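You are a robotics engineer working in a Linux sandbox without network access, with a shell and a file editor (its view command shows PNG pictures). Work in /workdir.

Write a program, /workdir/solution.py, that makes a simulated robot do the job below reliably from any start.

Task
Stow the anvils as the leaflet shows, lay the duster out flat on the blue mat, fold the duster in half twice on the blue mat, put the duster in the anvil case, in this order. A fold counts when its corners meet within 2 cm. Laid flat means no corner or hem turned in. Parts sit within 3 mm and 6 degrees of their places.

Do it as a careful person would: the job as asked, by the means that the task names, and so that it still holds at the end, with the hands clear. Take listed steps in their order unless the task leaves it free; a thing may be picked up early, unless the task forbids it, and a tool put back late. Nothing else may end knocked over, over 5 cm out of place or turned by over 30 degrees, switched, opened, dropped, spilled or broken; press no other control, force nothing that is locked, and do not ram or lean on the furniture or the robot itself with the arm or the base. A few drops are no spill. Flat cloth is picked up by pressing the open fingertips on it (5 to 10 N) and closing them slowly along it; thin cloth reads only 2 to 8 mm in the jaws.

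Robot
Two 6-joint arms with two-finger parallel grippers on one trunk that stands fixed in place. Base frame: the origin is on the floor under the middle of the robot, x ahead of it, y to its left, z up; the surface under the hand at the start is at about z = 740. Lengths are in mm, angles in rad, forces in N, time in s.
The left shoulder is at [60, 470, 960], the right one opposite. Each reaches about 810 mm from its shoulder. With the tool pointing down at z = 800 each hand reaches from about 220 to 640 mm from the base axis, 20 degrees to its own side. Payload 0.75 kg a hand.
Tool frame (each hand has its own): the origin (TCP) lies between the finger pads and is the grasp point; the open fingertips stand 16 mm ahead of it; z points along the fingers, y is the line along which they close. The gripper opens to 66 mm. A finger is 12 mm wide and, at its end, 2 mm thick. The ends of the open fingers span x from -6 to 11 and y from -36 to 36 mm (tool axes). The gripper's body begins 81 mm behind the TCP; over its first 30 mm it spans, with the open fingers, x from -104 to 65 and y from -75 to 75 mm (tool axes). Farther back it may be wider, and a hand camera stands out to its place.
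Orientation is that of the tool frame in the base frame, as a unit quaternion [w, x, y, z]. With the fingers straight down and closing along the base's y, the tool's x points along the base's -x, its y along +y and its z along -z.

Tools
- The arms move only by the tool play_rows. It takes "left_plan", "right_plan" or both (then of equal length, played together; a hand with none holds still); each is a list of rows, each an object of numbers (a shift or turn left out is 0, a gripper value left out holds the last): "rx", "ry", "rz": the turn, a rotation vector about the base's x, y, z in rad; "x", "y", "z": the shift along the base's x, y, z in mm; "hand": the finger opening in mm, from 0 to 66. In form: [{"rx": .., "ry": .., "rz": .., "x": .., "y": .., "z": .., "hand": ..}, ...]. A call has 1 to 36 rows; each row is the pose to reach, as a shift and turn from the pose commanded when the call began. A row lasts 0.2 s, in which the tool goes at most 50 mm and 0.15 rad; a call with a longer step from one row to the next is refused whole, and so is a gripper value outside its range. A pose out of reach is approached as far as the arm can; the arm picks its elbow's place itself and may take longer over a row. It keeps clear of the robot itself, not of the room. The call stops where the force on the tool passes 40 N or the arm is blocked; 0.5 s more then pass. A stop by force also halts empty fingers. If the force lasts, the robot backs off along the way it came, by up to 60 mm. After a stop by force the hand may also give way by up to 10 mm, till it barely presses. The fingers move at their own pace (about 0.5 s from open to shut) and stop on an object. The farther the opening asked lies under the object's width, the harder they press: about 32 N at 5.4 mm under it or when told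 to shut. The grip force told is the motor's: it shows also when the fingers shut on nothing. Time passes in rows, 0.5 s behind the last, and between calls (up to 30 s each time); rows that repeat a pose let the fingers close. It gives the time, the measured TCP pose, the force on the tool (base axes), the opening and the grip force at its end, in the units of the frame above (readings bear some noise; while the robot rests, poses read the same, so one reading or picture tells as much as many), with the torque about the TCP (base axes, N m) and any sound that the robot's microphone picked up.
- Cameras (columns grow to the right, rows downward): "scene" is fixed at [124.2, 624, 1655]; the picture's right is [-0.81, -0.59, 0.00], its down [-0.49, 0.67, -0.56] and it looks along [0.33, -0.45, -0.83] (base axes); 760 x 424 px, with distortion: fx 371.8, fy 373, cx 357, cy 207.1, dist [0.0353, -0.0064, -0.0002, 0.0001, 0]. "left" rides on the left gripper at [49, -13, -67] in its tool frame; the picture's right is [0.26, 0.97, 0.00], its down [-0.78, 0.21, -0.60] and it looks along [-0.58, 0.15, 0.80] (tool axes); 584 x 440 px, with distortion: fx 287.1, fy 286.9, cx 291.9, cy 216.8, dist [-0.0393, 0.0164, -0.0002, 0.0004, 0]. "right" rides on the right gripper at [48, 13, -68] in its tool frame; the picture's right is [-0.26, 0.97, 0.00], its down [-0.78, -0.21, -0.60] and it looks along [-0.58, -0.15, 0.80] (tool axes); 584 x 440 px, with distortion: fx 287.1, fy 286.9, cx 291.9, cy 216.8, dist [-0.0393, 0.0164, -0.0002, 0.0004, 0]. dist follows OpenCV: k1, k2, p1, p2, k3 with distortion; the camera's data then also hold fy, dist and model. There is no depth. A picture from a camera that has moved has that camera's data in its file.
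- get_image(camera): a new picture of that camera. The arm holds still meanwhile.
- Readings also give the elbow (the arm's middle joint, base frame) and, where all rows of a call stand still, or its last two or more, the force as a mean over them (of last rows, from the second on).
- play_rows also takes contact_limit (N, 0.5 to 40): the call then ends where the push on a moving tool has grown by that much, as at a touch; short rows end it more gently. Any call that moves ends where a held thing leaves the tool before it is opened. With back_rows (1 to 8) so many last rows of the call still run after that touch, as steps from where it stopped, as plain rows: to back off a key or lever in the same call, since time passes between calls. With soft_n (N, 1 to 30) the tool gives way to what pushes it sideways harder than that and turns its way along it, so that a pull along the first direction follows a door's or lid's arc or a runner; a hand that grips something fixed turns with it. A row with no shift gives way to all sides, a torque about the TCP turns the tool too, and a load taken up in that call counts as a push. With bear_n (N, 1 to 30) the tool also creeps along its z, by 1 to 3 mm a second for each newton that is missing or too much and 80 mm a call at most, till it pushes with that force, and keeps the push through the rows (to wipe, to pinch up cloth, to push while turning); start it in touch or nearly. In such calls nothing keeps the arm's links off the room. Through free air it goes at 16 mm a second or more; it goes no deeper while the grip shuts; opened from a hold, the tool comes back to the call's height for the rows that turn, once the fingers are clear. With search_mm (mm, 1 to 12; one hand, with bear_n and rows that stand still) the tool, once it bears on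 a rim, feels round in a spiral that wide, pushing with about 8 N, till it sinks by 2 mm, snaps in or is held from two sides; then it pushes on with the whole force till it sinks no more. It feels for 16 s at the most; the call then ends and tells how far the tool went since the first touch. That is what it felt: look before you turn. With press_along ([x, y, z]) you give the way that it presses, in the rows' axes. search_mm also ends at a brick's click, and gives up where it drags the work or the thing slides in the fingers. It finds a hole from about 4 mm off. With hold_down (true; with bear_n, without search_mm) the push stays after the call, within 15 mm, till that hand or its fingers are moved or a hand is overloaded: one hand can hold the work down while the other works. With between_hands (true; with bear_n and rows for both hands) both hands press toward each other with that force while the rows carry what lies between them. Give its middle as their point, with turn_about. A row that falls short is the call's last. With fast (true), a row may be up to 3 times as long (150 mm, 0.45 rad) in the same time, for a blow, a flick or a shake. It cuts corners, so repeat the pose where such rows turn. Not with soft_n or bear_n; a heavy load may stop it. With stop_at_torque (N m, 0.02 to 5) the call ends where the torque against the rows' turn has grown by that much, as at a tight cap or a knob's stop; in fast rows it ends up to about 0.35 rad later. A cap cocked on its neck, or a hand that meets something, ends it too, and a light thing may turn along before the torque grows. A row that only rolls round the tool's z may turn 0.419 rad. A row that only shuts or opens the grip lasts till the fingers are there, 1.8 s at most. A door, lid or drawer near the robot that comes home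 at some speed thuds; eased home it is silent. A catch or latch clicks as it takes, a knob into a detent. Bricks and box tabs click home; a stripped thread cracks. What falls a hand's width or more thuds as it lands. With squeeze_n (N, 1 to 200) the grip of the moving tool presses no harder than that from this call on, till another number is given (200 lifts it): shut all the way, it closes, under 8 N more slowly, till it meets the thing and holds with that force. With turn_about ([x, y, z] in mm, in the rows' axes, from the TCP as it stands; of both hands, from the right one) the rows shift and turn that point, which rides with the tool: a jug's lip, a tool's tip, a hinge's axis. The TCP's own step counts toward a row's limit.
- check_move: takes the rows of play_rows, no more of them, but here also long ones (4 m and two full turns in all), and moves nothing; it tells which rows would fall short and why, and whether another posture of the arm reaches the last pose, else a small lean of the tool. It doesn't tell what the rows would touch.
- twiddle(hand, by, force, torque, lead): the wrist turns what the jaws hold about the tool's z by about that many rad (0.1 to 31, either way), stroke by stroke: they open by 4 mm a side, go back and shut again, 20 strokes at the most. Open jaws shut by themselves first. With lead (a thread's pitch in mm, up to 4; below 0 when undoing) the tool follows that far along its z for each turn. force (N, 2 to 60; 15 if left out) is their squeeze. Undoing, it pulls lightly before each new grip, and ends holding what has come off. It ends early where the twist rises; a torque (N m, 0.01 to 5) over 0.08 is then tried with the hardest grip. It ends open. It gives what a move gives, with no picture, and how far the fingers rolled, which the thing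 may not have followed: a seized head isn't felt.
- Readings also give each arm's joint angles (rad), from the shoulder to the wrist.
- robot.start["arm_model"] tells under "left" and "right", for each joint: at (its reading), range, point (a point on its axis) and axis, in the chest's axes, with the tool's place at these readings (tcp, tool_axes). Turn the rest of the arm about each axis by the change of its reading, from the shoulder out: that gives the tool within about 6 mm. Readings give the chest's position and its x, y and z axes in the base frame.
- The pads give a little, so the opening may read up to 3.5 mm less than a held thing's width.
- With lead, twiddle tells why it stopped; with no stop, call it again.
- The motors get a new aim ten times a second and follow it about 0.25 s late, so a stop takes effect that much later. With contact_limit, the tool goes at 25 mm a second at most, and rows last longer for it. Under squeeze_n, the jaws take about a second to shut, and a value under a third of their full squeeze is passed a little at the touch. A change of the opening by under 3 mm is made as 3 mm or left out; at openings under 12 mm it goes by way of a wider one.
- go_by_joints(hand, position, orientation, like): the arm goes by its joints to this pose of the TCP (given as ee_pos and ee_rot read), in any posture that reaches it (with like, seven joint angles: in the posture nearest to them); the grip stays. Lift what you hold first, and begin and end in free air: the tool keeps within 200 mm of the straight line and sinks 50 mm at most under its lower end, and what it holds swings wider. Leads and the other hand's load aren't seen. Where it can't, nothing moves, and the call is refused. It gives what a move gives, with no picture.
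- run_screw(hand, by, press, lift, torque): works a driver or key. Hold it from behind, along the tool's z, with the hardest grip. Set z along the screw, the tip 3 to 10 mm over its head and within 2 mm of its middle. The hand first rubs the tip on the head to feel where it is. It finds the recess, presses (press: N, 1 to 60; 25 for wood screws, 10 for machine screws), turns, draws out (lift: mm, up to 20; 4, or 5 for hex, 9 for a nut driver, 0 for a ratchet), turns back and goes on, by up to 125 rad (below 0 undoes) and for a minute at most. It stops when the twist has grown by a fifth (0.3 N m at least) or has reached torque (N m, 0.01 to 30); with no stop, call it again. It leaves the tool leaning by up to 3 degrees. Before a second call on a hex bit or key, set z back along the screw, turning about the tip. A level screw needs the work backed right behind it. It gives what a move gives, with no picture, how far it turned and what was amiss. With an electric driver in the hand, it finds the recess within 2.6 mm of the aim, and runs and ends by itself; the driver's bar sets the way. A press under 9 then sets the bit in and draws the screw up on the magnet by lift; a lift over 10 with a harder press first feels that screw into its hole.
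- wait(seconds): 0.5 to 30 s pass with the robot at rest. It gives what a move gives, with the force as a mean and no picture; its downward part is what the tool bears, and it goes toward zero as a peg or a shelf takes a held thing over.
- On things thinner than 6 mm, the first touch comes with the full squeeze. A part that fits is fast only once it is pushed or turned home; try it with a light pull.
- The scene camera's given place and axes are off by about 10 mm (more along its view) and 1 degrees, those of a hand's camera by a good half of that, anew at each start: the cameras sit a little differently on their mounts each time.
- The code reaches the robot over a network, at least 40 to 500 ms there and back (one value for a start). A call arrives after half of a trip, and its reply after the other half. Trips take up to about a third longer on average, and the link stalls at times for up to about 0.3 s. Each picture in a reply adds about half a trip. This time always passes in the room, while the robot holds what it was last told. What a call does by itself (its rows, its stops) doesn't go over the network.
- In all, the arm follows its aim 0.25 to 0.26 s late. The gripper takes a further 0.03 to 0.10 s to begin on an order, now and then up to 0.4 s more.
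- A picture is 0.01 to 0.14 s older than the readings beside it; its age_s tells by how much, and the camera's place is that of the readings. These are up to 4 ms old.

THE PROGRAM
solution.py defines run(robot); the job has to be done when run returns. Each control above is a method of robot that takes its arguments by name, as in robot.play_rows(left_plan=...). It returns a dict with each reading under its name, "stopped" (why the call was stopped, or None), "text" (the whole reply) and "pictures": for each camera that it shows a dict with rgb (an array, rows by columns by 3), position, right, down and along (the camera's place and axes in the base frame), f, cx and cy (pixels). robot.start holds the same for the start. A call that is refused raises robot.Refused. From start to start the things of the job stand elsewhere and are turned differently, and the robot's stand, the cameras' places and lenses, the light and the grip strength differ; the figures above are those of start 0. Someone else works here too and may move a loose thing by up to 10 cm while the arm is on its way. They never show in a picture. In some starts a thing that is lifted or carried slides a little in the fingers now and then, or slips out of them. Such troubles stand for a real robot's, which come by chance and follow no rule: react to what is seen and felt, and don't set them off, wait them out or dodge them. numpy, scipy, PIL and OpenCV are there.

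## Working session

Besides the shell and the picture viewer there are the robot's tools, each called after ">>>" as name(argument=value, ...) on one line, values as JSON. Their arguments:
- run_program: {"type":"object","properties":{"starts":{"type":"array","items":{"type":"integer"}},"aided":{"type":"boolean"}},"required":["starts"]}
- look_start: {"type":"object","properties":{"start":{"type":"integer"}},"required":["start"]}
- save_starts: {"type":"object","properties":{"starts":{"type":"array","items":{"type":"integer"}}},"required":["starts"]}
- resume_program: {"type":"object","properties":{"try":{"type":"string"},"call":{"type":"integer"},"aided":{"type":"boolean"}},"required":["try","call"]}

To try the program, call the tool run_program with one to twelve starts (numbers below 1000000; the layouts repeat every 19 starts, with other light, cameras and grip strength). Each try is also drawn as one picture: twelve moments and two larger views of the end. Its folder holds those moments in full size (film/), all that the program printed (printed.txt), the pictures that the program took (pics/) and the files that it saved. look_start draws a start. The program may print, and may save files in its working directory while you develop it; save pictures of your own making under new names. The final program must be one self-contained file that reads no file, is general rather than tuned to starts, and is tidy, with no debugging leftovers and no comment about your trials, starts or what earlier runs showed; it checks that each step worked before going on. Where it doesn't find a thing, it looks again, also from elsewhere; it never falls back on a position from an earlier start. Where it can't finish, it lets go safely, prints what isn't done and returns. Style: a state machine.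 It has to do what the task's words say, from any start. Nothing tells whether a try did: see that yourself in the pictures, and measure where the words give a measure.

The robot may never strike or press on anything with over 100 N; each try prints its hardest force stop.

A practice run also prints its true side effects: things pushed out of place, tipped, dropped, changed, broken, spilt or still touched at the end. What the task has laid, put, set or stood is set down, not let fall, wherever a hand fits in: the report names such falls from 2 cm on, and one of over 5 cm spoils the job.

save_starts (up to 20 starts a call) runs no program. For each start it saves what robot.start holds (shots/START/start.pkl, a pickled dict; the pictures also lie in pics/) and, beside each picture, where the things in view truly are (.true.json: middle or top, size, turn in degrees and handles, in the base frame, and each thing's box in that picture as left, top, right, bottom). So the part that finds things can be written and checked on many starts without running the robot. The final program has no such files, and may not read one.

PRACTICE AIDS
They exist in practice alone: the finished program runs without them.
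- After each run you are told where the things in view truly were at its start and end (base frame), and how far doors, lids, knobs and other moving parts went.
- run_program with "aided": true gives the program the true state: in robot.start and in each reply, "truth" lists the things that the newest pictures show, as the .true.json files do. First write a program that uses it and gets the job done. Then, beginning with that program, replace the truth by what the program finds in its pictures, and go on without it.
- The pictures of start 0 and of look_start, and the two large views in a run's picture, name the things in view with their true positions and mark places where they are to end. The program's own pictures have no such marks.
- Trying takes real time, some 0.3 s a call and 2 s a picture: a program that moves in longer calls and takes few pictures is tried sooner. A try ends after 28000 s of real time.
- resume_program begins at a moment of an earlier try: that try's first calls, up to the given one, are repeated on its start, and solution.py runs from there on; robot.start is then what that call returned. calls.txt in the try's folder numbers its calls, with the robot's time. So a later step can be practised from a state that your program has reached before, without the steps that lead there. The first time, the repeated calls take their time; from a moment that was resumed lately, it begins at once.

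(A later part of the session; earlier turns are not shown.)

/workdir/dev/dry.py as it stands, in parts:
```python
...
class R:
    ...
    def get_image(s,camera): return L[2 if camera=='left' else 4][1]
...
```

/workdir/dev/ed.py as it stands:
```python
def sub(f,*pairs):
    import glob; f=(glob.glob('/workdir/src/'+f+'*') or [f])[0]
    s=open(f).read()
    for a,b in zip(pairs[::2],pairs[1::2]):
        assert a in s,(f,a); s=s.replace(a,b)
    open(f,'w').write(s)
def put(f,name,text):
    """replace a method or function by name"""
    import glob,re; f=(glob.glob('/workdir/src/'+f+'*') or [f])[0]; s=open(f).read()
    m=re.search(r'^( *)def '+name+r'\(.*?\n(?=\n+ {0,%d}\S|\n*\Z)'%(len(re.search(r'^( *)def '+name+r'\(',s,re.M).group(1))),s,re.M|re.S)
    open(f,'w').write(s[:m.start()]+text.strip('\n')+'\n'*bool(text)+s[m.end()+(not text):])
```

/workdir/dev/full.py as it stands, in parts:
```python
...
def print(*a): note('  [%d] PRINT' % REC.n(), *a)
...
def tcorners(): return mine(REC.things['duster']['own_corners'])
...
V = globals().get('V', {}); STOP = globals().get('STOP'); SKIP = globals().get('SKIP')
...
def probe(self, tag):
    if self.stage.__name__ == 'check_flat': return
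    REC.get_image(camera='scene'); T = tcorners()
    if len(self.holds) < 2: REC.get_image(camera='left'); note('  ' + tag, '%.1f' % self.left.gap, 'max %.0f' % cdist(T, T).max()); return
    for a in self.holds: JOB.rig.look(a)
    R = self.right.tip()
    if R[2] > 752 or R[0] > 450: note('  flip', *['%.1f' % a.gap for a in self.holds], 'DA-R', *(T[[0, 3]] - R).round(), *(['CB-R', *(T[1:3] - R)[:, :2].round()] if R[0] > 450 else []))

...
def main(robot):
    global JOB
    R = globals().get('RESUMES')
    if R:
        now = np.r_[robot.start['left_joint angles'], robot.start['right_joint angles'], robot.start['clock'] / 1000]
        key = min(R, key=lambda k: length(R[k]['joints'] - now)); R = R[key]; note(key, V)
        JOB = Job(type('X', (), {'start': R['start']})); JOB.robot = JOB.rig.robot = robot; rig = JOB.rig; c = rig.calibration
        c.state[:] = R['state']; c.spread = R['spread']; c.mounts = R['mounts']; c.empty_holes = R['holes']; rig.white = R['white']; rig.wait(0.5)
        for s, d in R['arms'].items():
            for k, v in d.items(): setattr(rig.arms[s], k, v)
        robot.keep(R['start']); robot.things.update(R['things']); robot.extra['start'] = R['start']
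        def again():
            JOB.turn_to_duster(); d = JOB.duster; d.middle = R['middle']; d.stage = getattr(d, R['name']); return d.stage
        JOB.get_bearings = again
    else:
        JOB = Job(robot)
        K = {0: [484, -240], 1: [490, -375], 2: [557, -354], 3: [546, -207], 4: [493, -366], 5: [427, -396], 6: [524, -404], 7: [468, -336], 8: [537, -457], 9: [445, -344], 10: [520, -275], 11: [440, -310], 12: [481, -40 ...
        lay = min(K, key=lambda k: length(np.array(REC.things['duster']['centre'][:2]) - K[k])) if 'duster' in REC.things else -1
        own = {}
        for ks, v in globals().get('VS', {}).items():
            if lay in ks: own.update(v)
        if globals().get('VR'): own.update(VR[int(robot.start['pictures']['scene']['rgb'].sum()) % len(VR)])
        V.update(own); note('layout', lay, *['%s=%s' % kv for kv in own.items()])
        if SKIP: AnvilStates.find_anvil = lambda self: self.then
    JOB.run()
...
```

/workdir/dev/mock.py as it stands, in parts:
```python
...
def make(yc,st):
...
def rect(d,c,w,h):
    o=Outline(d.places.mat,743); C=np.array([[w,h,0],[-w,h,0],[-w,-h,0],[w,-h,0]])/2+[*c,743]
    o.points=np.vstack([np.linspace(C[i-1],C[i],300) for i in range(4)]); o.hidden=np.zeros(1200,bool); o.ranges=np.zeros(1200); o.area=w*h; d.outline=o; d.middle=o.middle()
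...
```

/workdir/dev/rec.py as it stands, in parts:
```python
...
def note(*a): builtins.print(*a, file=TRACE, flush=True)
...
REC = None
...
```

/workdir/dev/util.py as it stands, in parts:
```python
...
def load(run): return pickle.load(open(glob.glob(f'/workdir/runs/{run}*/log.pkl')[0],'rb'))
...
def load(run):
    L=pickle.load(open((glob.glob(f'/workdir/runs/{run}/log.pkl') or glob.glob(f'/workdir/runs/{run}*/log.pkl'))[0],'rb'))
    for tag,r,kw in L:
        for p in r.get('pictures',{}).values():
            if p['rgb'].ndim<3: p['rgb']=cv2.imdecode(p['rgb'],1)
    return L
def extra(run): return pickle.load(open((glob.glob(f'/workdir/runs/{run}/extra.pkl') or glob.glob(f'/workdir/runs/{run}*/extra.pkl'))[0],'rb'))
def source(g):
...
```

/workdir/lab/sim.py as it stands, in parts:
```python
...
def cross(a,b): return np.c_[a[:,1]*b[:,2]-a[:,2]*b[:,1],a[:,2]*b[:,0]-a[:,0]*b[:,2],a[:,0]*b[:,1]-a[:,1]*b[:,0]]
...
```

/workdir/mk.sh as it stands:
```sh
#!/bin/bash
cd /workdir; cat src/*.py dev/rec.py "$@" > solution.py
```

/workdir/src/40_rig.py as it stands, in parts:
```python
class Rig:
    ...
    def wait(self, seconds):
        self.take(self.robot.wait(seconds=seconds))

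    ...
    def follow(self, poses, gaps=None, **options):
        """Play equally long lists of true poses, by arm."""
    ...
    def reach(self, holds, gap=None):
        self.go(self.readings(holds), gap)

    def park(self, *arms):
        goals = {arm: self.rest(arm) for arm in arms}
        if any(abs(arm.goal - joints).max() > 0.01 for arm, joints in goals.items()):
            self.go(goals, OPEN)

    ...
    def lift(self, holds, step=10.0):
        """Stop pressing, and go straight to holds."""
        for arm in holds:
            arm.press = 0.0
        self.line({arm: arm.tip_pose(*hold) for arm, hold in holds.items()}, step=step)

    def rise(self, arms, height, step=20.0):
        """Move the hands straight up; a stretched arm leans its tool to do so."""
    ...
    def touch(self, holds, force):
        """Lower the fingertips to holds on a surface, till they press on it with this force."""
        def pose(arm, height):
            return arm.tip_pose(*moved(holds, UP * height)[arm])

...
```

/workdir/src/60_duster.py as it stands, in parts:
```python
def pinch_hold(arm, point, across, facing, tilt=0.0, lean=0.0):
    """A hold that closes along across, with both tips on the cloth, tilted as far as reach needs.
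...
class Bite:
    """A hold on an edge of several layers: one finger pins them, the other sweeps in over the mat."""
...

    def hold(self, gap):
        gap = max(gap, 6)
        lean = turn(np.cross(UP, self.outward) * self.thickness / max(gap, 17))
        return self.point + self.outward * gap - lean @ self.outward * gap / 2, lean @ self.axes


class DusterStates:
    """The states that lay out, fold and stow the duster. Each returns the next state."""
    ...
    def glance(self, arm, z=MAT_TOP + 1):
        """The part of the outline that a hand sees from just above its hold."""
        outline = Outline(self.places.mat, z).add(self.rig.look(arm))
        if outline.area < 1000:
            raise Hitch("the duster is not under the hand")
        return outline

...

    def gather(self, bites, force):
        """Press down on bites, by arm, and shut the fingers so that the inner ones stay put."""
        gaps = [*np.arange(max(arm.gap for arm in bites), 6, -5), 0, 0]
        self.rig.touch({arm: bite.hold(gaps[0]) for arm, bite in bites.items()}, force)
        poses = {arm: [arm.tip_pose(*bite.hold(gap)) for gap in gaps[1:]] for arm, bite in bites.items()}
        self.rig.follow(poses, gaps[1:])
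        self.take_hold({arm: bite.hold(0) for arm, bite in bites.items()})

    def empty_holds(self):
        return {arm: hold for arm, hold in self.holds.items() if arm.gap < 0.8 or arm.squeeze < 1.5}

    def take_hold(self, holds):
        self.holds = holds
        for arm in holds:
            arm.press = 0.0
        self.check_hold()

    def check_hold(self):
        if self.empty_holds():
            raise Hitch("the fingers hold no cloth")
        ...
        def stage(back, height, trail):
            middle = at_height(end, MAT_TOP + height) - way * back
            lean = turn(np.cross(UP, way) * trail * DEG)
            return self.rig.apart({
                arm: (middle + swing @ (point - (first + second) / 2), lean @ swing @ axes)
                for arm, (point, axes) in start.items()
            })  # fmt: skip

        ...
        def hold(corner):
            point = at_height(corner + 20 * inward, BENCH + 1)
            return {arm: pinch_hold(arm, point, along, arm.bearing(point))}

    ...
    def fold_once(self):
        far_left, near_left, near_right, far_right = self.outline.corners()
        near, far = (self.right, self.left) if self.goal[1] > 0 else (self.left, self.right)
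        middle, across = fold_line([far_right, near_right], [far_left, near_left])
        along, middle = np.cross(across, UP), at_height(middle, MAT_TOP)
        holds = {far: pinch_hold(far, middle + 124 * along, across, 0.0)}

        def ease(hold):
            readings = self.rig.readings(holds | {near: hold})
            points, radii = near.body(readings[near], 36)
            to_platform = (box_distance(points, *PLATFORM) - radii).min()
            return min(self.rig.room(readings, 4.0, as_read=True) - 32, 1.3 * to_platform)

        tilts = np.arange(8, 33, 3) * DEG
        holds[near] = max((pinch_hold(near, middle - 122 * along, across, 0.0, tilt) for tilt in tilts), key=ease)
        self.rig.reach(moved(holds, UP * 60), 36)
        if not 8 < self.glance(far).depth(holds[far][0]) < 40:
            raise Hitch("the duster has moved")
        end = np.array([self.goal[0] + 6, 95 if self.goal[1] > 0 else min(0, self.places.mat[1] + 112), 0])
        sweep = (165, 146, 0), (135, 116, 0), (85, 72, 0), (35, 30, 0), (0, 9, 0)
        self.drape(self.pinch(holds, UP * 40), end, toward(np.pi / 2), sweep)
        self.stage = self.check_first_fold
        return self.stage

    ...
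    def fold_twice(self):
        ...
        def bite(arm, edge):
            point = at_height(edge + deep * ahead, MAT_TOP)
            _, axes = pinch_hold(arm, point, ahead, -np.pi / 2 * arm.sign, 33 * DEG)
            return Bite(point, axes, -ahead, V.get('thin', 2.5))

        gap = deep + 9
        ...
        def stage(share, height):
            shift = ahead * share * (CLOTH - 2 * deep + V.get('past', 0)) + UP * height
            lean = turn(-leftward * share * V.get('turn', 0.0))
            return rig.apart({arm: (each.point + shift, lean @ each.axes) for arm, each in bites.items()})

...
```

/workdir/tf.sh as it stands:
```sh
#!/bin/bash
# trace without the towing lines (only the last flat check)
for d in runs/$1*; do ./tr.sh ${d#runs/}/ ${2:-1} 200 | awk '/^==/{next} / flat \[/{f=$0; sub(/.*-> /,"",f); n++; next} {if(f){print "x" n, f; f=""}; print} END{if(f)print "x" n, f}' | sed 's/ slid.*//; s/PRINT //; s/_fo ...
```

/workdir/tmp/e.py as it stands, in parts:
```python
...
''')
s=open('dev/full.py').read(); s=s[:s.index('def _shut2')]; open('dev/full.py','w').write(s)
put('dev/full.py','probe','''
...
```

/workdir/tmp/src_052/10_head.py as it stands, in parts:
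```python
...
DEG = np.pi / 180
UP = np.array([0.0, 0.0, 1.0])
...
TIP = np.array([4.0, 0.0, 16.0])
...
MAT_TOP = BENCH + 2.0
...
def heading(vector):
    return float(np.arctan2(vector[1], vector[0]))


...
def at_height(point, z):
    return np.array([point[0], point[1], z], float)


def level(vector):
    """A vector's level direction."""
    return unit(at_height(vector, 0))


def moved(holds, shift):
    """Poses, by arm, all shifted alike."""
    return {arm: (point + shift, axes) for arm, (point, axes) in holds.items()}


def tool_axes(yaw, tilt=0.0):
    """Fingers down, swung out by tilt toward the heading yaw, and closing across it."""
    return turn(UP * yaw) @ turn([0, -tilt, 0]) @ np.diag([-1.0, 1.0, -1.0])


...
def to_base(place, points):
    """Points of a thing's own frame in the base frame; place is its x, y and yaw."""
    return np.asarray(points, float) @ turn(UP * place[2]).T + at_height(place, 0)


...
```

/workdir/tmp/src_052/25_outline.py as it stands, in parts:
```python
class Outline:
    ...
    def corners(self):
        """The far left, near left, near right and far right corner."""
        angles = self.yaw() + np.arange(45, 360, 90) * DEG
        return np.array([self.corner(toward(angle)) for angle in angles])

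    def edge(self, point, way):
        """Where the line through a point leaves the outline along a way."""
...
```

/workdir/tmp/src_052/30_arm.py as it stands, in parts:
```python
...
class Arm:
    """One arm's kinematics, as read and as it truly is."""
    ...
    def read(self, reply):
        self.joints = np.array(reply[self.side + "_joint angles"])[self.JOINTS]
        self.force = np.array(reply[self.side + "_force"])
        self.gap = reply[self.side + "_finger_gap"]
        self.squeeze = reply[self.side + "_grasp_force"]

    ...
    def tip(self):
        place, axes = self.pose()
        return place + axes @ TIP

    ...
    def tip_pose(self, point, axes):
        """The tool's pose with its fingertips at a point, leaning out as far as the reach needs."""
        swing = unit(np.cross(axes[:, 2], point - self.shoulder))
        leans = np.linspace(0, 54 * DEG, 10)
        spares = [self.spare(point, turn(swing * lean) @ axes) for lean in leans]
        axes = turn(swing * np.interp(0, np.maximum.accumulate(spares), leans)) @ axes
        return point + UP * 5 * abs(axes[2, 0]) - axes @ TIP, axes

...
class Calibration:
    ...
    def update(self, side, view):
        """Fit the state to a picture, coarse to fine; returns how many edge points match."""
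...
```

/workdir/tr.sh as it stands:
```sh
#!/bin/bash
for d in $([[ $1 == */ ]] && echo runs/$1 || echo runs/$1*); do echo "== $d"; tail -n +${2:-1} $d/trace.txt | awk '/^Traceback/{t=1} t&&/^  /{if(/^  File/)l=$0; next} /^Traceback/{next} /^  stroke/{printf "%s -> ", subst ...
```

```bash
cd /workdir; ./tf.sh 053 1 150; python top.py 240 0.8 6 053:second
```

```text
layout 0
x9 92 flat [399 395] 76.5 [440 68] -0 t0 
112 first 38.0 D-A [-4 -10] C-B [-1 0] 
 flip 2.7 2.3 DA-R [0 -18 -3] [-43 27 -34]
 flip 2.0 2.3 DA-R [-2 -17 -5] [-106 76 38] CB-R [4 -25] [20 -13]
136 second 20.4 [511 40] -1  [144 -134] [134 -141] [148 -130] t32 MAX 197 
 pinched 5.5 max 197
 hangs 3.5 max 202
155 stowed 21.9 [499 337] 17  [178 -90] [159 -111] [164 -109] t43 MAX 200 
layout 10
x5 54 flat [397 397] 76.1 [443 -63] 2 t0 
73 first 38.0 D-A [-14 5] C-B [-13 -3] 
 flip 1.8 2.5 DA-R [-1 -22 3] [-39 -28 -36]
 flip 1.8 2.5 DA-R [-1 -21 5] [-117 62 11] CB-R [12 -46] [33 -34]
97 second 19.7 [516 -63] 7  [167 -91] [138 -107] [158 -97] t33 MAX 191 
 pinched 4.0 max 185
 hangs 3.5 max 208
115 stowed 24.0 [488 281] -12  [116 -164] [48 -164] [58 -162] t65 MAX 201 
layout 11
x10 98 flat [398 394] 76.1 [442 69] -2 t0 
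117 first 37.9 D-A [-3 -12] C-B [-2 -3] 
 flip 1.9 2.2 DA-R [2 -17 6] [-41 10 -36]
 flip 1.9 2.2 DA-R [-2 -17 5] [-119 85 -5] CB-R [2 -30] [20 -14]
141 second 20.2 [518 35] 1  [158 -99] [126 -112] [143 -97] t39 MAX 187 
 pinched 4.1 max 174
 hangs 3.7 max 178
157 stowed 20.7 [494 337] 4  [166 -77] [135 -94] [143 -90] t37 MAX 184 
layout 12
x7 71 flat [398 395] 76.0 [445 -81] 1 t0 
90 first 38.1 D-A [-4 -8] C-B [-3 -4] 
 flip 2.6 2.3 DA-R [-2 -23 9] [-45 -2 -37]
 [109] CLOSE {'left case': 5}
 flip 2.7 2.3 DA-R [-1 -23 10] [-111 82 5] CB-R [11 -31] [28 -15]
114 second 18.8 [524 -61] 2  [146 -97] [133 -110] [145 -97] t36 MAX 176 
 pinched 5.0 max 149
 hangs 4.4 max 153
131 stowed 20.1 [485 192] -6  [120 -101] [85 -119] [100 -119] t35 MAX 157 
layout 13
x6 55 flat [396 396] 76.0 [431 -85] 0 t0 
71 first 38.0 D-A [-8 -9] C-B [-7 -15] 
 flip 1.9 2.7 DA-R [-1 -16 -1] [1 -11 -2]
 flip 1.9 2.9 DA-R [-1 -16 -2] [1 -11 -3] CB-R [8 -22] [25 -3]
96 second 19.4 [524 -55] 0  [13 -23] [-7 -28] [9 -8] t33 MAX 29 
 pinched 3.4 max 29
 hangs 3.1 max 27
113 stowed 19.9 [478 239] -16  [6 -18] [-19 -13] [-3 -6] t40 MAX 27 
layout 16
x5 54 flat [397 396] 76.4 [440 -60] 1 t0 
74 first 39.7 D-A [-16 12] C-B [-16 -5] 
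 flip 1.9 2.6 DA-R [-2 -17 -9] [-36 -30 -28]
 flip 1.9 2.6 DA-R [-2 -17 -6] [-127 56 -7] CB-R [5 -42] [35 -27]
98 second 19.9 [516 -61] 1  [160 -73] [137 -96] [167 -82] t31 MAX 186 
 [109] Hitch in stow_duster: stopped in row 3 (left hand): the force on the tool passed its limit at 40 N (the readings are from after the stop); the 
109 let_go check_second
110 second 19.8 [517 -61] 6  [160 -78] [137 -102] [167 -87] t33 MAX 188 
 pinched 4.2 max 189
 hangs 3.5 max 187
127 stowed 22.1 [489 287] -20  [124 -140] [86 -154] [107 -154] t39 MAX 189 
layout 2
x6 66 flat [398 395] 76.2 [439 -67] -2 t0 
88 first 38.0 D-A [-3 -7] C-B [-3 -4] 
 flip 2.0 2.3 DA-R [-2 -22 -4] [-42 9 -36]
 flip 2.3 2.3 DA-R [-3 -21 -3] [-96 79 13] CB-R [6 -27] [22 -12]
113 second 19.3 [515 -59] -3  [129 -101] [111 -107] [127 -91] t30 MAX 165 
 pinched 6.4 max 166
 hangs 3.8 max 164
131 stowed 20.6 [472 288] -16  [102 -136] [75 -140] [91 -131] t37 MAX 170 
layout 3
x5 50 flat [399 396] 76.5 [440 69] -0 t0 
69 first 37.9 D-A [-4 -9] C-B [-2 -3] 
 flip 1.8 2.4 DA-R [-2 -22 6] [-45 -5 -23]
 flip 1.8 2.4 DA-R [-3 -22 5] [-118 81 -5] CB-R [1 -34] [21 -16]
95 second 19.8 [514 34] 2  [158 -100] [126 -112] [145 -96] t33 MAX 187 
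 pinched 7.7 max 177
 hangs 3.5 max 183
111 stowed 20.2 [499 384] 9  [166 -84] [139 -96] [151 -89] t40 MAX 186 
layout 4
x9 89 flat [401 390] 75.7 [435 -69] -1 t5 
l [-121 123] 31@135 c5 -> 93 smooth_duster check_flat
x10 98 flat [400 395] 76.5 [431 -63] -0 t0 
116 first 38.0 D-A [-5 -8] C-B [-4 -3] 
 flip 1.9 2.2 DA-R [-3 -21 -7] [-42 16 -36]
 flip 1.9 2.2 DA-R [-4 -20 -7] [-93 110 17] CB-R [8 -25] [23 -9]
142 second 19.4 [521 -59] -3  [130 -130] [112 -134] [126 -119] t27 MAX 184 
 pinched 5.7 max 189
 hangs 3.4 max 189
159 stowed 20.3 [478 283] -16  [105 -164] [74 -167] [90 -160] t38 MAX 195 
layout 6
x5 53 flat [401 388] 74.5 [432 -99] 0 t10 
r [110 -121] 34@-44 c7 -> 58 smooth_duster check_flat
x6 63 flat [398 394] 76.1 [447 -112] 2 t0 
l [122 122] 10@56 c6 -> [72] CLOSE {'left case': 8}
x8 84 flat [397 397] 76.0 [433 -78] 0 t0 
103 first 37.9 D-A [-3 -8] C-B [-2 -4] 
 flip 1.7 2.0 DA-R [-12 -9 -1] [-44 1 -34]
 [123] CLOSE {'left case': 7}
 flip 1.7 2.0 DA-R [-13 -8 -1] [-102 81 11] CB-R [8 -26] [23 -9]
 [127] CLOSE {'left case': 8}
128 second 19.8 [522 -81] 1  [152 -101] [120 -104] [135 -87] t31 MAX 183 
 pinched 6.5 max 186
 hangs 3.1 max 186
146 stowed 19.0 [477 175] -15  [112 -143] [87 -138] [103 -128] t41 MAX 182 
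layout 7
x6 56 flat [398 395] 76.2 [434 -65] -2 t0 
73 first 38.1 D-A [-6 -8] C-B [-5 -5] 
 flip 1.8 2.5 DA-R [-2 -18 5] [-42 11 -36]
 flip 1.8 2.5 DA-R [-2 -16 6] [-111 103 10] CB-R [9 -22] [26 -8]
98 second 19.1 [515 -62] 2  [153 -121] [133 -124] [150 -109] t30 MAX 195 
 pinched 5.2 max 195
 hangs 3.2 max 189
117 stowed 19.9 [483 280] -14  [119 -160] [93 -160] [109 -152] t48 MAX 200 
layout 9
x3 26 flat [399 383] 74.2 [463 -214] -11 t15 
r [-121 122] 41@126 c46 -> 30 smooth_duster check_flat
x9 90 flat [401 388] 75.3 [439 -68] -1 t7 
r [115 -118] 33@-47 c6 -> 94 smooth_duster check_flat
x11 109 flat [398 397] 76.0 [438 -61] -1 t0 
129 first 38.2 D-A [-11 -5] C-B [-9 -22] 
 flip 1.8 2.0 DA-R [1 -20 1] [-38 9 -37]
 flip 1.8 2.0 DA-R [-0 -19 2] [-116 96 0] CB-R [12 -20] [28 5]
155 second 17.6 [512 -49] 4  [102 -113] [134 -114] [150 -88] t33 MAX 176 
 pinched 5.7 max 179
 hangs 3.3 max 179
173 stowed 18.1 [481 280] -19  [45 -154] [74 -164] [95 -158] t39 MAX 184 
```

View /workdir/tmp/a.png

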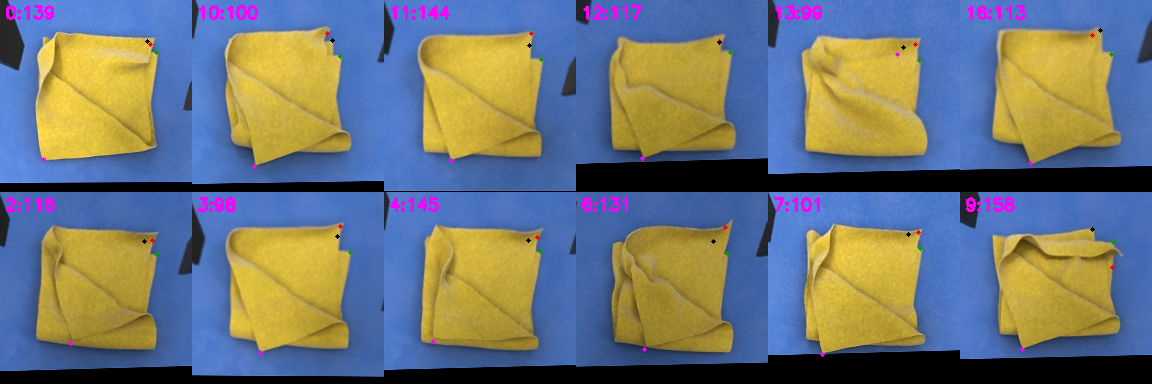

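```bash
cd /workdir && cat dev/util.py | head -40; cat calls.py show.py; python calls.py 053_start3 72 90
```

```text
import pickle,cv2,numpy as np,glob,json,sys
def load(run): return pickle.load(open(glob.glob(f'/workdir/runs/{run}*/log.pkl')[0],'rb'))
def pics(log,cam=None):
    out=[]
    for tag,r,cmd in log:
        for c,p in r.get('pictures',{}).items():
            if cam in(None,c): out.append((tag,c,p,r))
    return out
def sheet(ims,name,cols=3,labels=None,scale=1):
    ims=[cv2.resize(np.ascontiguousarray(i),None,fx=scale,fy=scale,interpolation=cv2.INTER_CUBIC if scale>1 else cv2.INTER_AREA) for i in ims]
    h=max(i.shape[0] for i in ims); w=max(i.shape[1] for i in ims)
    rows=(len(ims)+cols-1)//cols
    S=np.zeros((rows*h,cols*w,3),np.uint8)
    for k,i in enumerate(ims):
        if i.ndim==2: i=np.dstack([i]*3)
        y,x=k//cols*h,k%cols*w
        S[y:y+i.shape[0],x:x+i.shape[1]]=i[:,:,::-1]
        cv2.putText(S,str(labels[k] if labels else k),(x+5,y+18),0,0.55,(255,0,255),2)
    cv2.imwrite(name,S)
def load(run):
    L=pickle.load(open((glob.glob(f'/workdir/runs/{run}/log.pkl') or glob.glob(f'/workdir/runs/{run}*/log.pkl'))[0],'rb'))
    for tag,r,kw in L:
        for p in r.get('pictures',{}).values():
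            if p['rgb'].ndim<3: p['rgb']=cv2.imdecode(p['rgb'],1)
    return L
def extra(run): return pickle.load(open((glob.glob(f'/workdir/runs/{run}/extra.pkl') or glob.glob(f'/workdir/runs/{run}*/extra.pkl'))[0],'rb'))
def source(g):
    exec(''.join(open(f).read() for f in sorted(glob.glob('/workdir/src/*.py'))),g)
    np.set_printoptions(precision=1,suppress=True,linewidth=200)
    def view_of(L,X,n):
        x=X[n]; v=g['View'](L[n][1]['pictures'][x['side']],x['white']); v.place,v.axes,v.tool=x['place'],x['axes'],x['tool']; v.fingers=g['finger_mask'](v,x['gap']); v.mat=x['state'][40:43]; v.case=x['state'][43:]
        T={}
        for t,r,k in L[:n+1]:
            for o in r.get('truth') or []: T[o['name']]=o
        v.truth=T; v.mine=lambda p: g['to_base'](v.mat,np.array(p,float)-[*T['blue mat']['top'][:2],0])
        return v
    g['view_of']=view_of

import os
if os.path.exists('/workdir/tmp/a.png'): os.remove('/workdir/tmp/a.png')
import sys,pickle,glob,numpy as np
np.set_printoptions(precision=0,suppress=True)
L=pickle.load(open(glob.glob(f'/workdir/runs/{sys.argv[1]}/log.pkl')[0],'rb'))
for n in range(int(sys.argv[2]),int(sys.argv[3])+1):
    t,x,k=L[n]
    if 'right_ee_pos' not in x: continue
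    S=[s[:-5] for s in k if 'plan' in s]
    print(n,t[:4],'%.0f'%x['clock'],*[f"{s[0]}{len(k[s+'_plan'])} {np.array(x[s+'_ee_pos']).round().astype(int)} F{np.array(x[s+'_force']).round().astype(int)} g{x[s+'_finger_gap']:.1f}" for s in S], x.get('sound') or '')
import sys; sys.path.insert(0,'/workdir/dev')
from util import *
# show.py scale cols run[:from[:to[:cam]]] ...
ims=[];lab=[]
for a in sys.argv[3:]:
    a=a.split(':'); L=load(a[0])
    if len(a)>1 and ',' in a[1]: sel=[int(x) for x in a[1].split(',') if x]
    else: sel=range(int(a[1]) if len(a)>1 else 1,min(len(L),int(a[2])+1 if len(a)>2 else 9999))
    for n in sel:
        for c,p in L[n][1].get('pictures',{}).items():
            if len(a)>3 and c!=a[3]: continue
            im=p['rgb']
            if c=='scene':
                X=np.array([450,0,800])-p['position']; u=p['cx']+p['f']*(X@p['right'])/(X@p['along']); v=p['cy']+p['f']*(X@p['down'])/(X@p['along']); s=p['f']/(X@p['along'])*1.6
                im=cv2.warpAffine(im,np.array([[s,0,u-292*s],[0,s,v-220*s]]),(584,440),flags=cv2.WARP_INVERSE_MAP|cv2.INTER_CUBIC)
            ims.append(im); lab.append(f"{a[0].split('start')[-1]}:{n}{c[0]}")
sheet(ims,'/workdir/tmp/a.png',int(sys.argv[2]),lab,float(sys.argv[1]))
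72 play 162 l11 [ 322   32 1071] F[-9 16 -8] g65.8 
74 play 169 l25 [316  97 811] F[ 5 -7 -5] g35.0 
75 play 173 r18 [307 -10 813] F[2 0 4] g35.0 
78 play 176 l7 [315  95 763] F[-3  4  5] g35.0 r7 [310 -12 764] F[-3 -6  6] g35.0 
79 play 177 l1 [315  95 762] F[-4  5  5] g35.0 r1 [311 -11 764] F[-1 -3  6] g35.0 
80 play 178 l1 [316  95 762] F[-4  6 12] g35.3 r1 [311 -11 763] F[-2 -3  4] g35.0 
81 play 179 r1 [311 -11 763] F[-2 -3  9] g35.3 
82 play 181 l7 [320  91 761] F[-8  5 13] g7.7 r7 [316 -10 764] F[-8 -9 13] g2.4 
86 play 184 l7 [356  94 793] F[-1  0 -6] g1.8 r7 [352 -11 796] F[-3 -3 -2] g2.4 
90 play 191 l23 [563  89 772] F[-15   7   4] g1.8 r23 [560 -14 784] F[ 9  5 -2] g2.4 
```

```bash
cd /workdir && cat > tmp/g1.py <<'E'
import sys; sys.path.insert(0,'/workdir/dev')
from util import *
source(globals()); np.set_printoptions(precision=1)
for run in sys.argv[1:]:
  for d in sorted(glob.glob(f'/workdir/runs/{run}*')):
    r=d.split('/')[-1]; L=pickle.load(open(d+'/log.pkl','rb')); X=extra(r)
    ks=[k for k in X if str(k).startswith('check_first_fold')]
    if not ks: continue
    n0=int(ks[0].split('@')[1])
    ns=[n for n in range(n0,len(L)) if 'right_plan' in L[n][2] and 'left_plan' in L[n][2] and L[n][2]['right_plan'][-1].get('hand')==0]
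    if not ns: continue
    n=ns[0]; m=max(k for k in X if isinstance(k,int) and k<=n); st=X[m]['state']; a=Arm('right',X.get('start',L[0][1]),st[20:40])
    def T(k):
        t={}
        for _,x,_ in L[:k+1]:
            for o in x.get('truth') or []: t[o['name']]=o
        return to_base(st[40:43],np.array(t['duster']['own_corners'])-[*t['blue mat']['top'][:2],0])
    def tips(k):
        a.read(L[k][1]); p,ax=a.pose(); P=[p+ax@(TIP+[0,s*a.gap/2,0]) for s in(-1,1)]; return np.array(sorted(P,key=lambda p:p[0]))
    T0=T(n-1); O=at_height(T0[3],742); k=next((k for k in range(n,len(L)) if L[k][1].get('truth')),n); T1=T(k)
    print(r[9:],'D',(T0[0]-O)[:2].round(),'open',*(tips(n-1)-O),'F%.0f'%L[n-1][1]['right_force'][2],'shut',*(tips(n)-O),'F%.0f'%L[n][1]['right_force'][2],'g%.1f'%a.gap,*( ['DA',*(T1[[0,3]]-O).round()] if k<n+3 else ['later A-D',(T1[3]-T1[0]).round()]))
E
python tmp/g1.py 053 050 | sed 's/\. \+/ /g; s/\.\]/]/g; s/\[ \+/[/g; s/  \+/ /g'; python show.py 0.6 3 053_start3:77,84,85,88,89 053_start13:87:87
```

```text
0 D [-2 -9] open [-7.7 11.4 3.7] [27.3 11.5 6.3] F9 shut [12 14.6 4.7] [14.3 14.6 5 ] F15 g2.3 DA [13 -4 2] [11 7 0]
10 D [-13 5] open [-17.4 28.5 4.1] [18 29.2 7.1] F14 shut [6.1 30.4 5.4] [8.6 30.5 5.7] F13 g2.5 DA [6 8 10] [-0 1 1]
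11 D [-1 -11] open [-7.9 9.6 3.7] [27.1 9.1 6.3] F11 shut [14 11.9 5.1] [16.2 11.9 5.5] F13 g2.2 DA [16 -6 11] [12 8 0]
12 D [-2 -8] open [-9.6 11.8 3.6] [25.5 12.1 6.3] F9 shut [15.5 16.6 5.2] [17.8 16.7 5.6] F12 g2.3 DA [14 -4 10] [8 3 1]
13 D [-6 -9] open [-12.5 13.7 3.4] [23.3 13.9 6.2] F14 shut [9.5 18.3 4.3] [13.1 18.3 4.8] F11 g3.6 DA [10 2 3] [13 9 3]
16 D [-15 13] open [-20.7 32.6 3.4] [14.3 33.8 6 ] F9 shut [5.4 36.4 5.3] [8 36.5 5.7] F13 g2.6 DA [5 20 1] [2 2 1]
2 D [-2 -6] open [-7.2 15.7 3.3] [27.8 15.5 6 ] F9 shut [9.5 20.1 4.5] [16.6 20.3 5.6] F15 g7.2 DA [1 3 1] [14 10 0]
3 D [-3 -8] open [-9 15.4 3.8] [26.2 15 6.4] F9 shut [13 16.2 4.5] [15.3 16.2 4.8] F13 g2.4 DA [12 -7 10] [9 7 1]
4 D [-5 -8] open [-10.5 13.7 3.1] [24.3 13.4 5.8] F8 shut [11.5 16.4 5.4] [13.7 16.4 5.7] F14 g2.2 DA [10 -4 1] [11 7 0]
6 D [-2 -8] open [-8.7 12.5 2.7] [26.6 12.6 5.4] F11 shut [13.7 15.9 4.7] [16.1 15.9 5.1] F15 g2.4 DA [2 6 2] [7 1 1]
7 D [-5 -8] open [-12.3 12.6 4.3] [22.9 11.9 6.8] F10 shut [13.9 17.4 6.4] [16.4 17.4 6.8] F10 g2.5 DA [12 -0 11] [9 3 1]
9 D [-8 -5] open [-16.7 16.7 3.1] [18.8 16.9 5.8] F12 shut [7.2 19.7 5.3] [11.2 19.7 5.9] F16 g4.0 DA [10 -3 6] [11 4 0]
0 D [-3 -7] open [-7.8 14.5 3.2] [28.1 15 5.3] F8 shut [10.4 15.5 4.9] [12.7 15.5 5 ] F8 g2.3 DA [9 -3 2] [11 8 8]
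11 D [-7 -5] open [-12 16.7 3.1] [23.9 16 5.3] F9 shut [7.6 15.4 4.4] [9.8 15.4 4.5] F10 g2.2 DA [6 -7 4] [9 5 10]
12 D [-2 -5] open [-8.3 14.9 3.7] [21.3 16.6 5.5] F10 shut [4.7 15.3 5 ] [13.6 15.7 5.5] F12 g8.9 DA [9 3 11] [3 0 1]
13 D [-5 -9] open [-7.8 13.1 3.4] [27.6 12.8 5.4] F8 shut [11.3 13.7 5.3] [13.6 13.7 5.5] F7 g2.3 DA [10 -6 2] [8 3 0]
14 D [-4 -5] open [-10.8 14.5 3.8] [18.8 14.3 5.6] F8 shut [5.9 14.2 5.2] [7.7 14.2 5.3] F9 g1.8 DA [6 -4 14] [0 0 0]
16 D [-2 -7] open [-8.9 13.8 3.5] [27.3 14.4 5.6] F12 shut [8.2 16.2 5.7] [11.1 16.2 5.9] F11 g2.9 DA [8 -3 4] [10 6 6]
17 D [4 -5] open [-7.5 13.7 3.6] [22.4 14 5.5] F15 shut [8.8 14.3 4.8] [10.8 14.3 4.9] F11 g2.0 DA [10 3 11] [5 2 1]
2 D [0 -8] open [-5.3 14 2.8] [30.3 14.1 5 ] F10 shut [10.4 15.5 4.3] [13.3 15.5 4.5] F9 g2.9 DA [9 -5 3] [12 10 6]
3 D [-1 -5] open [-8.9 13.8 3.8] [20.7 13.9 5.5] F10 shut [7.8 16.3 7.2] [9.6 16.3 7.3] F8 g1.8 DA [9 1 2] [2 -0 1]
6 D [-4 -3] open [-7.4 16.8 2.7] [28.5 17.8 4.8] F12 shut [9.6 18.8 4.3] [12 18.8 4.5] F10 g2.4 DA [10 1 2] [11 9 8]
9 D [-0 -8] open [-7.3 13.4 3.5] [28.6 14 5.4] F8 shut [13.3 14.1 5.2] [15.7 14.1 5.3] F6 g2.4 DA [14 8 6] [14 11 6]
```

View /workdir/tmp/a.png

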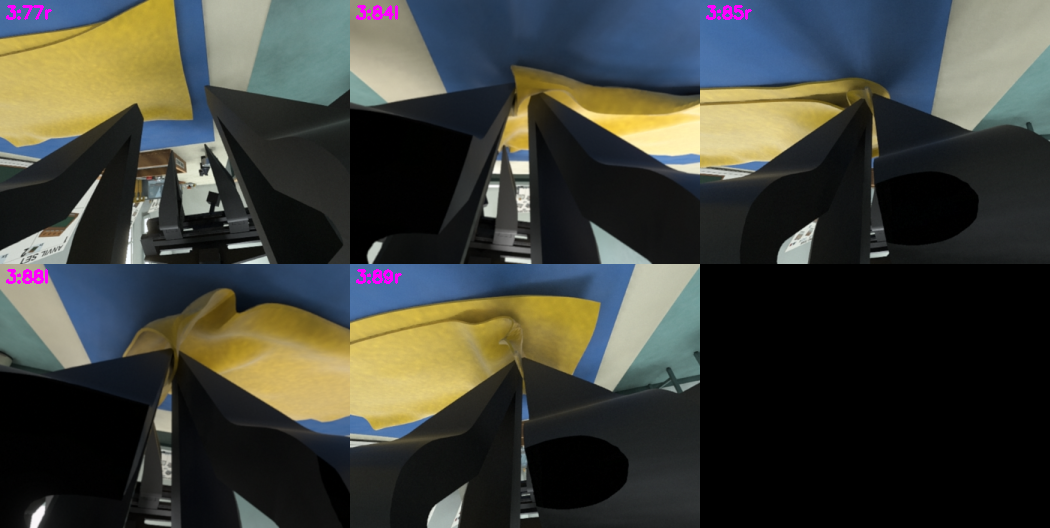

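```bash
cd /workdir && cp -r src tmp/src_053 && python - <<'E'
import sys; sys.path.insert(0,'dev')
from ed import *
put('60','gather','''
    def gather(self, bites, force):
        """Press down on bites, by arm, and shut the fingers so that the inner ones stay put.

        The mat's friction holds a hand back, so it is led by as much as it is found to trail.
        """
        rig, gap = self.rig, max(arm.gap for arm in bites)
        self.holds = {arm: bite.hold(gap) for arm, bite in bites.items()}
        rig.touch(self.holds, force)
        leads = dict.fromkeys(bites, V.get('lead', 5.0))
        for gaps in np.split([*np.arange(gap - 4, 7, -4), 0, 0], [1, 3, 6]):
            poses = {
                arm: [arm.tip_pose(*bite.hold(gap, leads[arm])) for gap in gaps] for arm, bite in bites.items()
            }
            rig.follow(poses, gaps)
            for arm, bite in bites.items():
                leads[arm] += (arm.tip() - bite.hold(arm.gap)[0]) @ bite.outward
        self.take_hold({arm: bite.hold(0) for arm, bite in bites.items()})
''')
sub('60','def hold(self, gap):','def hold(self, gap, lead=0.0):','self.point + self.outward * gap - lean','self.point + self.outward * (gap - lead) - lean',
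'at_height(middle, MAT_TOP)\n        holds = {far','at_height(middle - 3 * across, MAT_TOP)\n        holds = {far',
"""            _, axes = pinch_hold(arm, point, ahead, -np.pi / 2 * arm.sign, 33 * DEG)
""","""            _, axes = pinch_hold(arm, point, ahead, -np.pi / 2 * arm.sign, 33 * DEG)
            if arm is right and V.get('rev'): axes = tool_axes(heading(ahead) - np.pi / 2, -4 * DEG)
""")
E
cat > dev/t1.py <<'E'
TRIALS = [dict(rev=0, thin=2.5, bite=35), dict(rev=1, thin=1.3, bite=35), dict(rev=0, thin=2.0, bite=47), dict(rev=1, thin=2.5, bite=35), dict(rev=0, thin=1.3, bite=35), dict(rev=1, thin=2.0, bite=47)]
_twice = DusterStates.fold_twice
def fold_twice(self):
    rig, arm = self.rig, self.right
    if 'trials' in REC.extra: return _twice(self)
    far_left, near_left, near_right, _ = self.outline.corners(); ahead = level(far_left - near_left); leftward = np.cross(UP, ahead)
    spot = near_right + 24 * leftward; k = int(REC.start['pictures']['scene']['rgb'].sum()); REC.extra['trials'] = []
    rig.park(self.left)
    order = sorted([TRIALS[(k + i) % 6] for i in range(6)], key=lambda t: t['rev'] != k % 2)
    for t in order:
        def bite(edge):
            point = at_height(edge + t['bite'] * ahead, MAT_TOP)
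            axes = tool_axes(heading(ahead) - np.pi / 2, -4 * DEG) if t['rev'] else tool_axes(heading(ahead) + np.pi / 2, 33 * DEG)
            return Bite(point, axes, -ahead, t['thin'])
        gap = t['bite'] + 8
        rig.reach(moved({arm: bite(spot).hold(gap)}, UP * 40), gap)
        b = bite(self.glance(arm).edge(spot, -ahead)); T0 = tcorners(); n0 = REC.n()
        try: self.gather({arm: b}, 3.5)
        except Hitch as e: note('  hitch', e)
        n1 = REC.n(); up = moved(self.holds, UP * 28 + 6 * ahead); rig.lift(up, 14)
        REC.get_image(camera='right'); T1 = tcorners(); R = arm.tip()
        REC.extra['trials'].append(dict(t=t, n0=n0, n1=n1, T0=T0, T1=T1, R=R, point=b.point, gap=arm.gap, pic=REC.n()))
        gaps = [0, 0, 0, *np.linspace(14, gap, 4)]
        rig.follow({arm: [arm.tip_pose(b.hold(g)[0] + UP * z, b.hold(g)[1]) for g, z in zip(gaps, [20, 12, 7, 6, 6, 6, 6])]}, gaps); self.holds = {}
        rig.rise([arm], 34)
    V.update(rev=t['rev'], thin=2.0, bite=35, force=3.5, hem=24)
    return _twice(self)
DusterStates.fold_twice = fold_twice
E
cat > tmp/m2.py <<'E'
import sys; sys.path.insert(0,'/workdir/dev')
import mock; from mock import *
mock.V.update(rev=1,bite=35,hem=24)
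for yc in(-125,-25,75):
    rig,d=make(yc,X[61]['state']); y=25 if yc>0 else -70-13*(yc<-100)
    rect(d,(444,y),282,141); rig.worst={}
    try: d.fold_twice()
    except Hitch as e: print('HITCH',e)
    print(yc,{k:round(v) for k,v in rig.worst.items()}, d.right.goal*57.3, d.right.pose()[1][:,2], d.left.pose()[1][:,2])
E
python tmp/m2.py
```

```text
-125 {'jump': -8, 'plat': 47, 'case': 17, 'elbow': 37, 'wrist': 15, 'leaf': 123, 'room': 35} [ 34.7  57.5  41.4  -1.8  77.5 120.5] [ 0.   0.1 -1. ] [ 0.2 -0.7 -0.7]
-25 {'jump': -8, 'plat': 47, 'case': 98, 'elbow': 38, 'wrist': 14, 'leaf': 126, 'room': 35} [ 35.8  57.6  41.4  -1.9  75.4 121.5] [ 0.   0.1 -1. ] [ 0.2 -0.6 -0.8]
75 {'jump': -9, 'plat': 47, 'case': 112, 'elbow': 42, 'wrist': 14, 'leaf': 118, 'room': 36} [ 42.7  58.5  42.2  -2.1  57.2 128.4] [ 0.2  0.3 -0.9] [ 0.  -0.5 -0.8]
```

```bash
cd /workdir && python - <<'E'
import sys; sys.path.insert(0,'dev')
from ed import *
sub('60','''        self.take_hold({arm: bite.hold(0) for arm, bite in bites.items()})''','''        rig.wait(0.5)
        self.take_hold({arm: bite.hold(0) for arm, bite in bites.items()})''')
sub('dev/full.py',"    if self.stage.__name__ == 'check_flat': return","    if self.stage.__name__ == 'check_flat' or list(self.holds) == [self.right]: return")
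E
echo "SKIP=1; PROBE=1; V=dict(); STOP='check_second_fold'" > tmp/p.py; ./mk.sh tmp/p.py dev/full.py dev/t1.py
cat > tmp/m3.py <<'E'
import sys; sys.path.insert(0,'/workdir/dev')
import mock; from mock import *
class R: 
    extra={}; start={'pictures':{'scene':{'rgb':np.ones(3)}}}
    n=staticmethod(lambda:0); get_image=staticmethod(lambda **k:0)
mock.REC=R; mock.tcorners=lambda:np.zeros((4,3)); mock.note=print
exec(open('dev/t1.py').read(),vars(mock))
for yc in(-25,75):
    R.extra.clear(); rig,d=make(yc,X[61]['state']); y=25 if yc>0 else -70-13*(yc<-100)
    rect(d,(444,y),282,141); rig.worst={}
    d.fold_twice()
    print(yc,{k:round(v) for k,v in rig.worst.items()})
E
python tmp/m3.py
```

```text
-25 {'jump': -9, 'plat': 40, 'case': 98, 'elbow': 38, 'wrist': 16, 'leaf': 118, 'room': 28}
75 {'jump': -8, 'plat': 40, 'case': 112, 'elbow': 43, 'wrist': 14, 'leaf': 118, 'room': 28}
```

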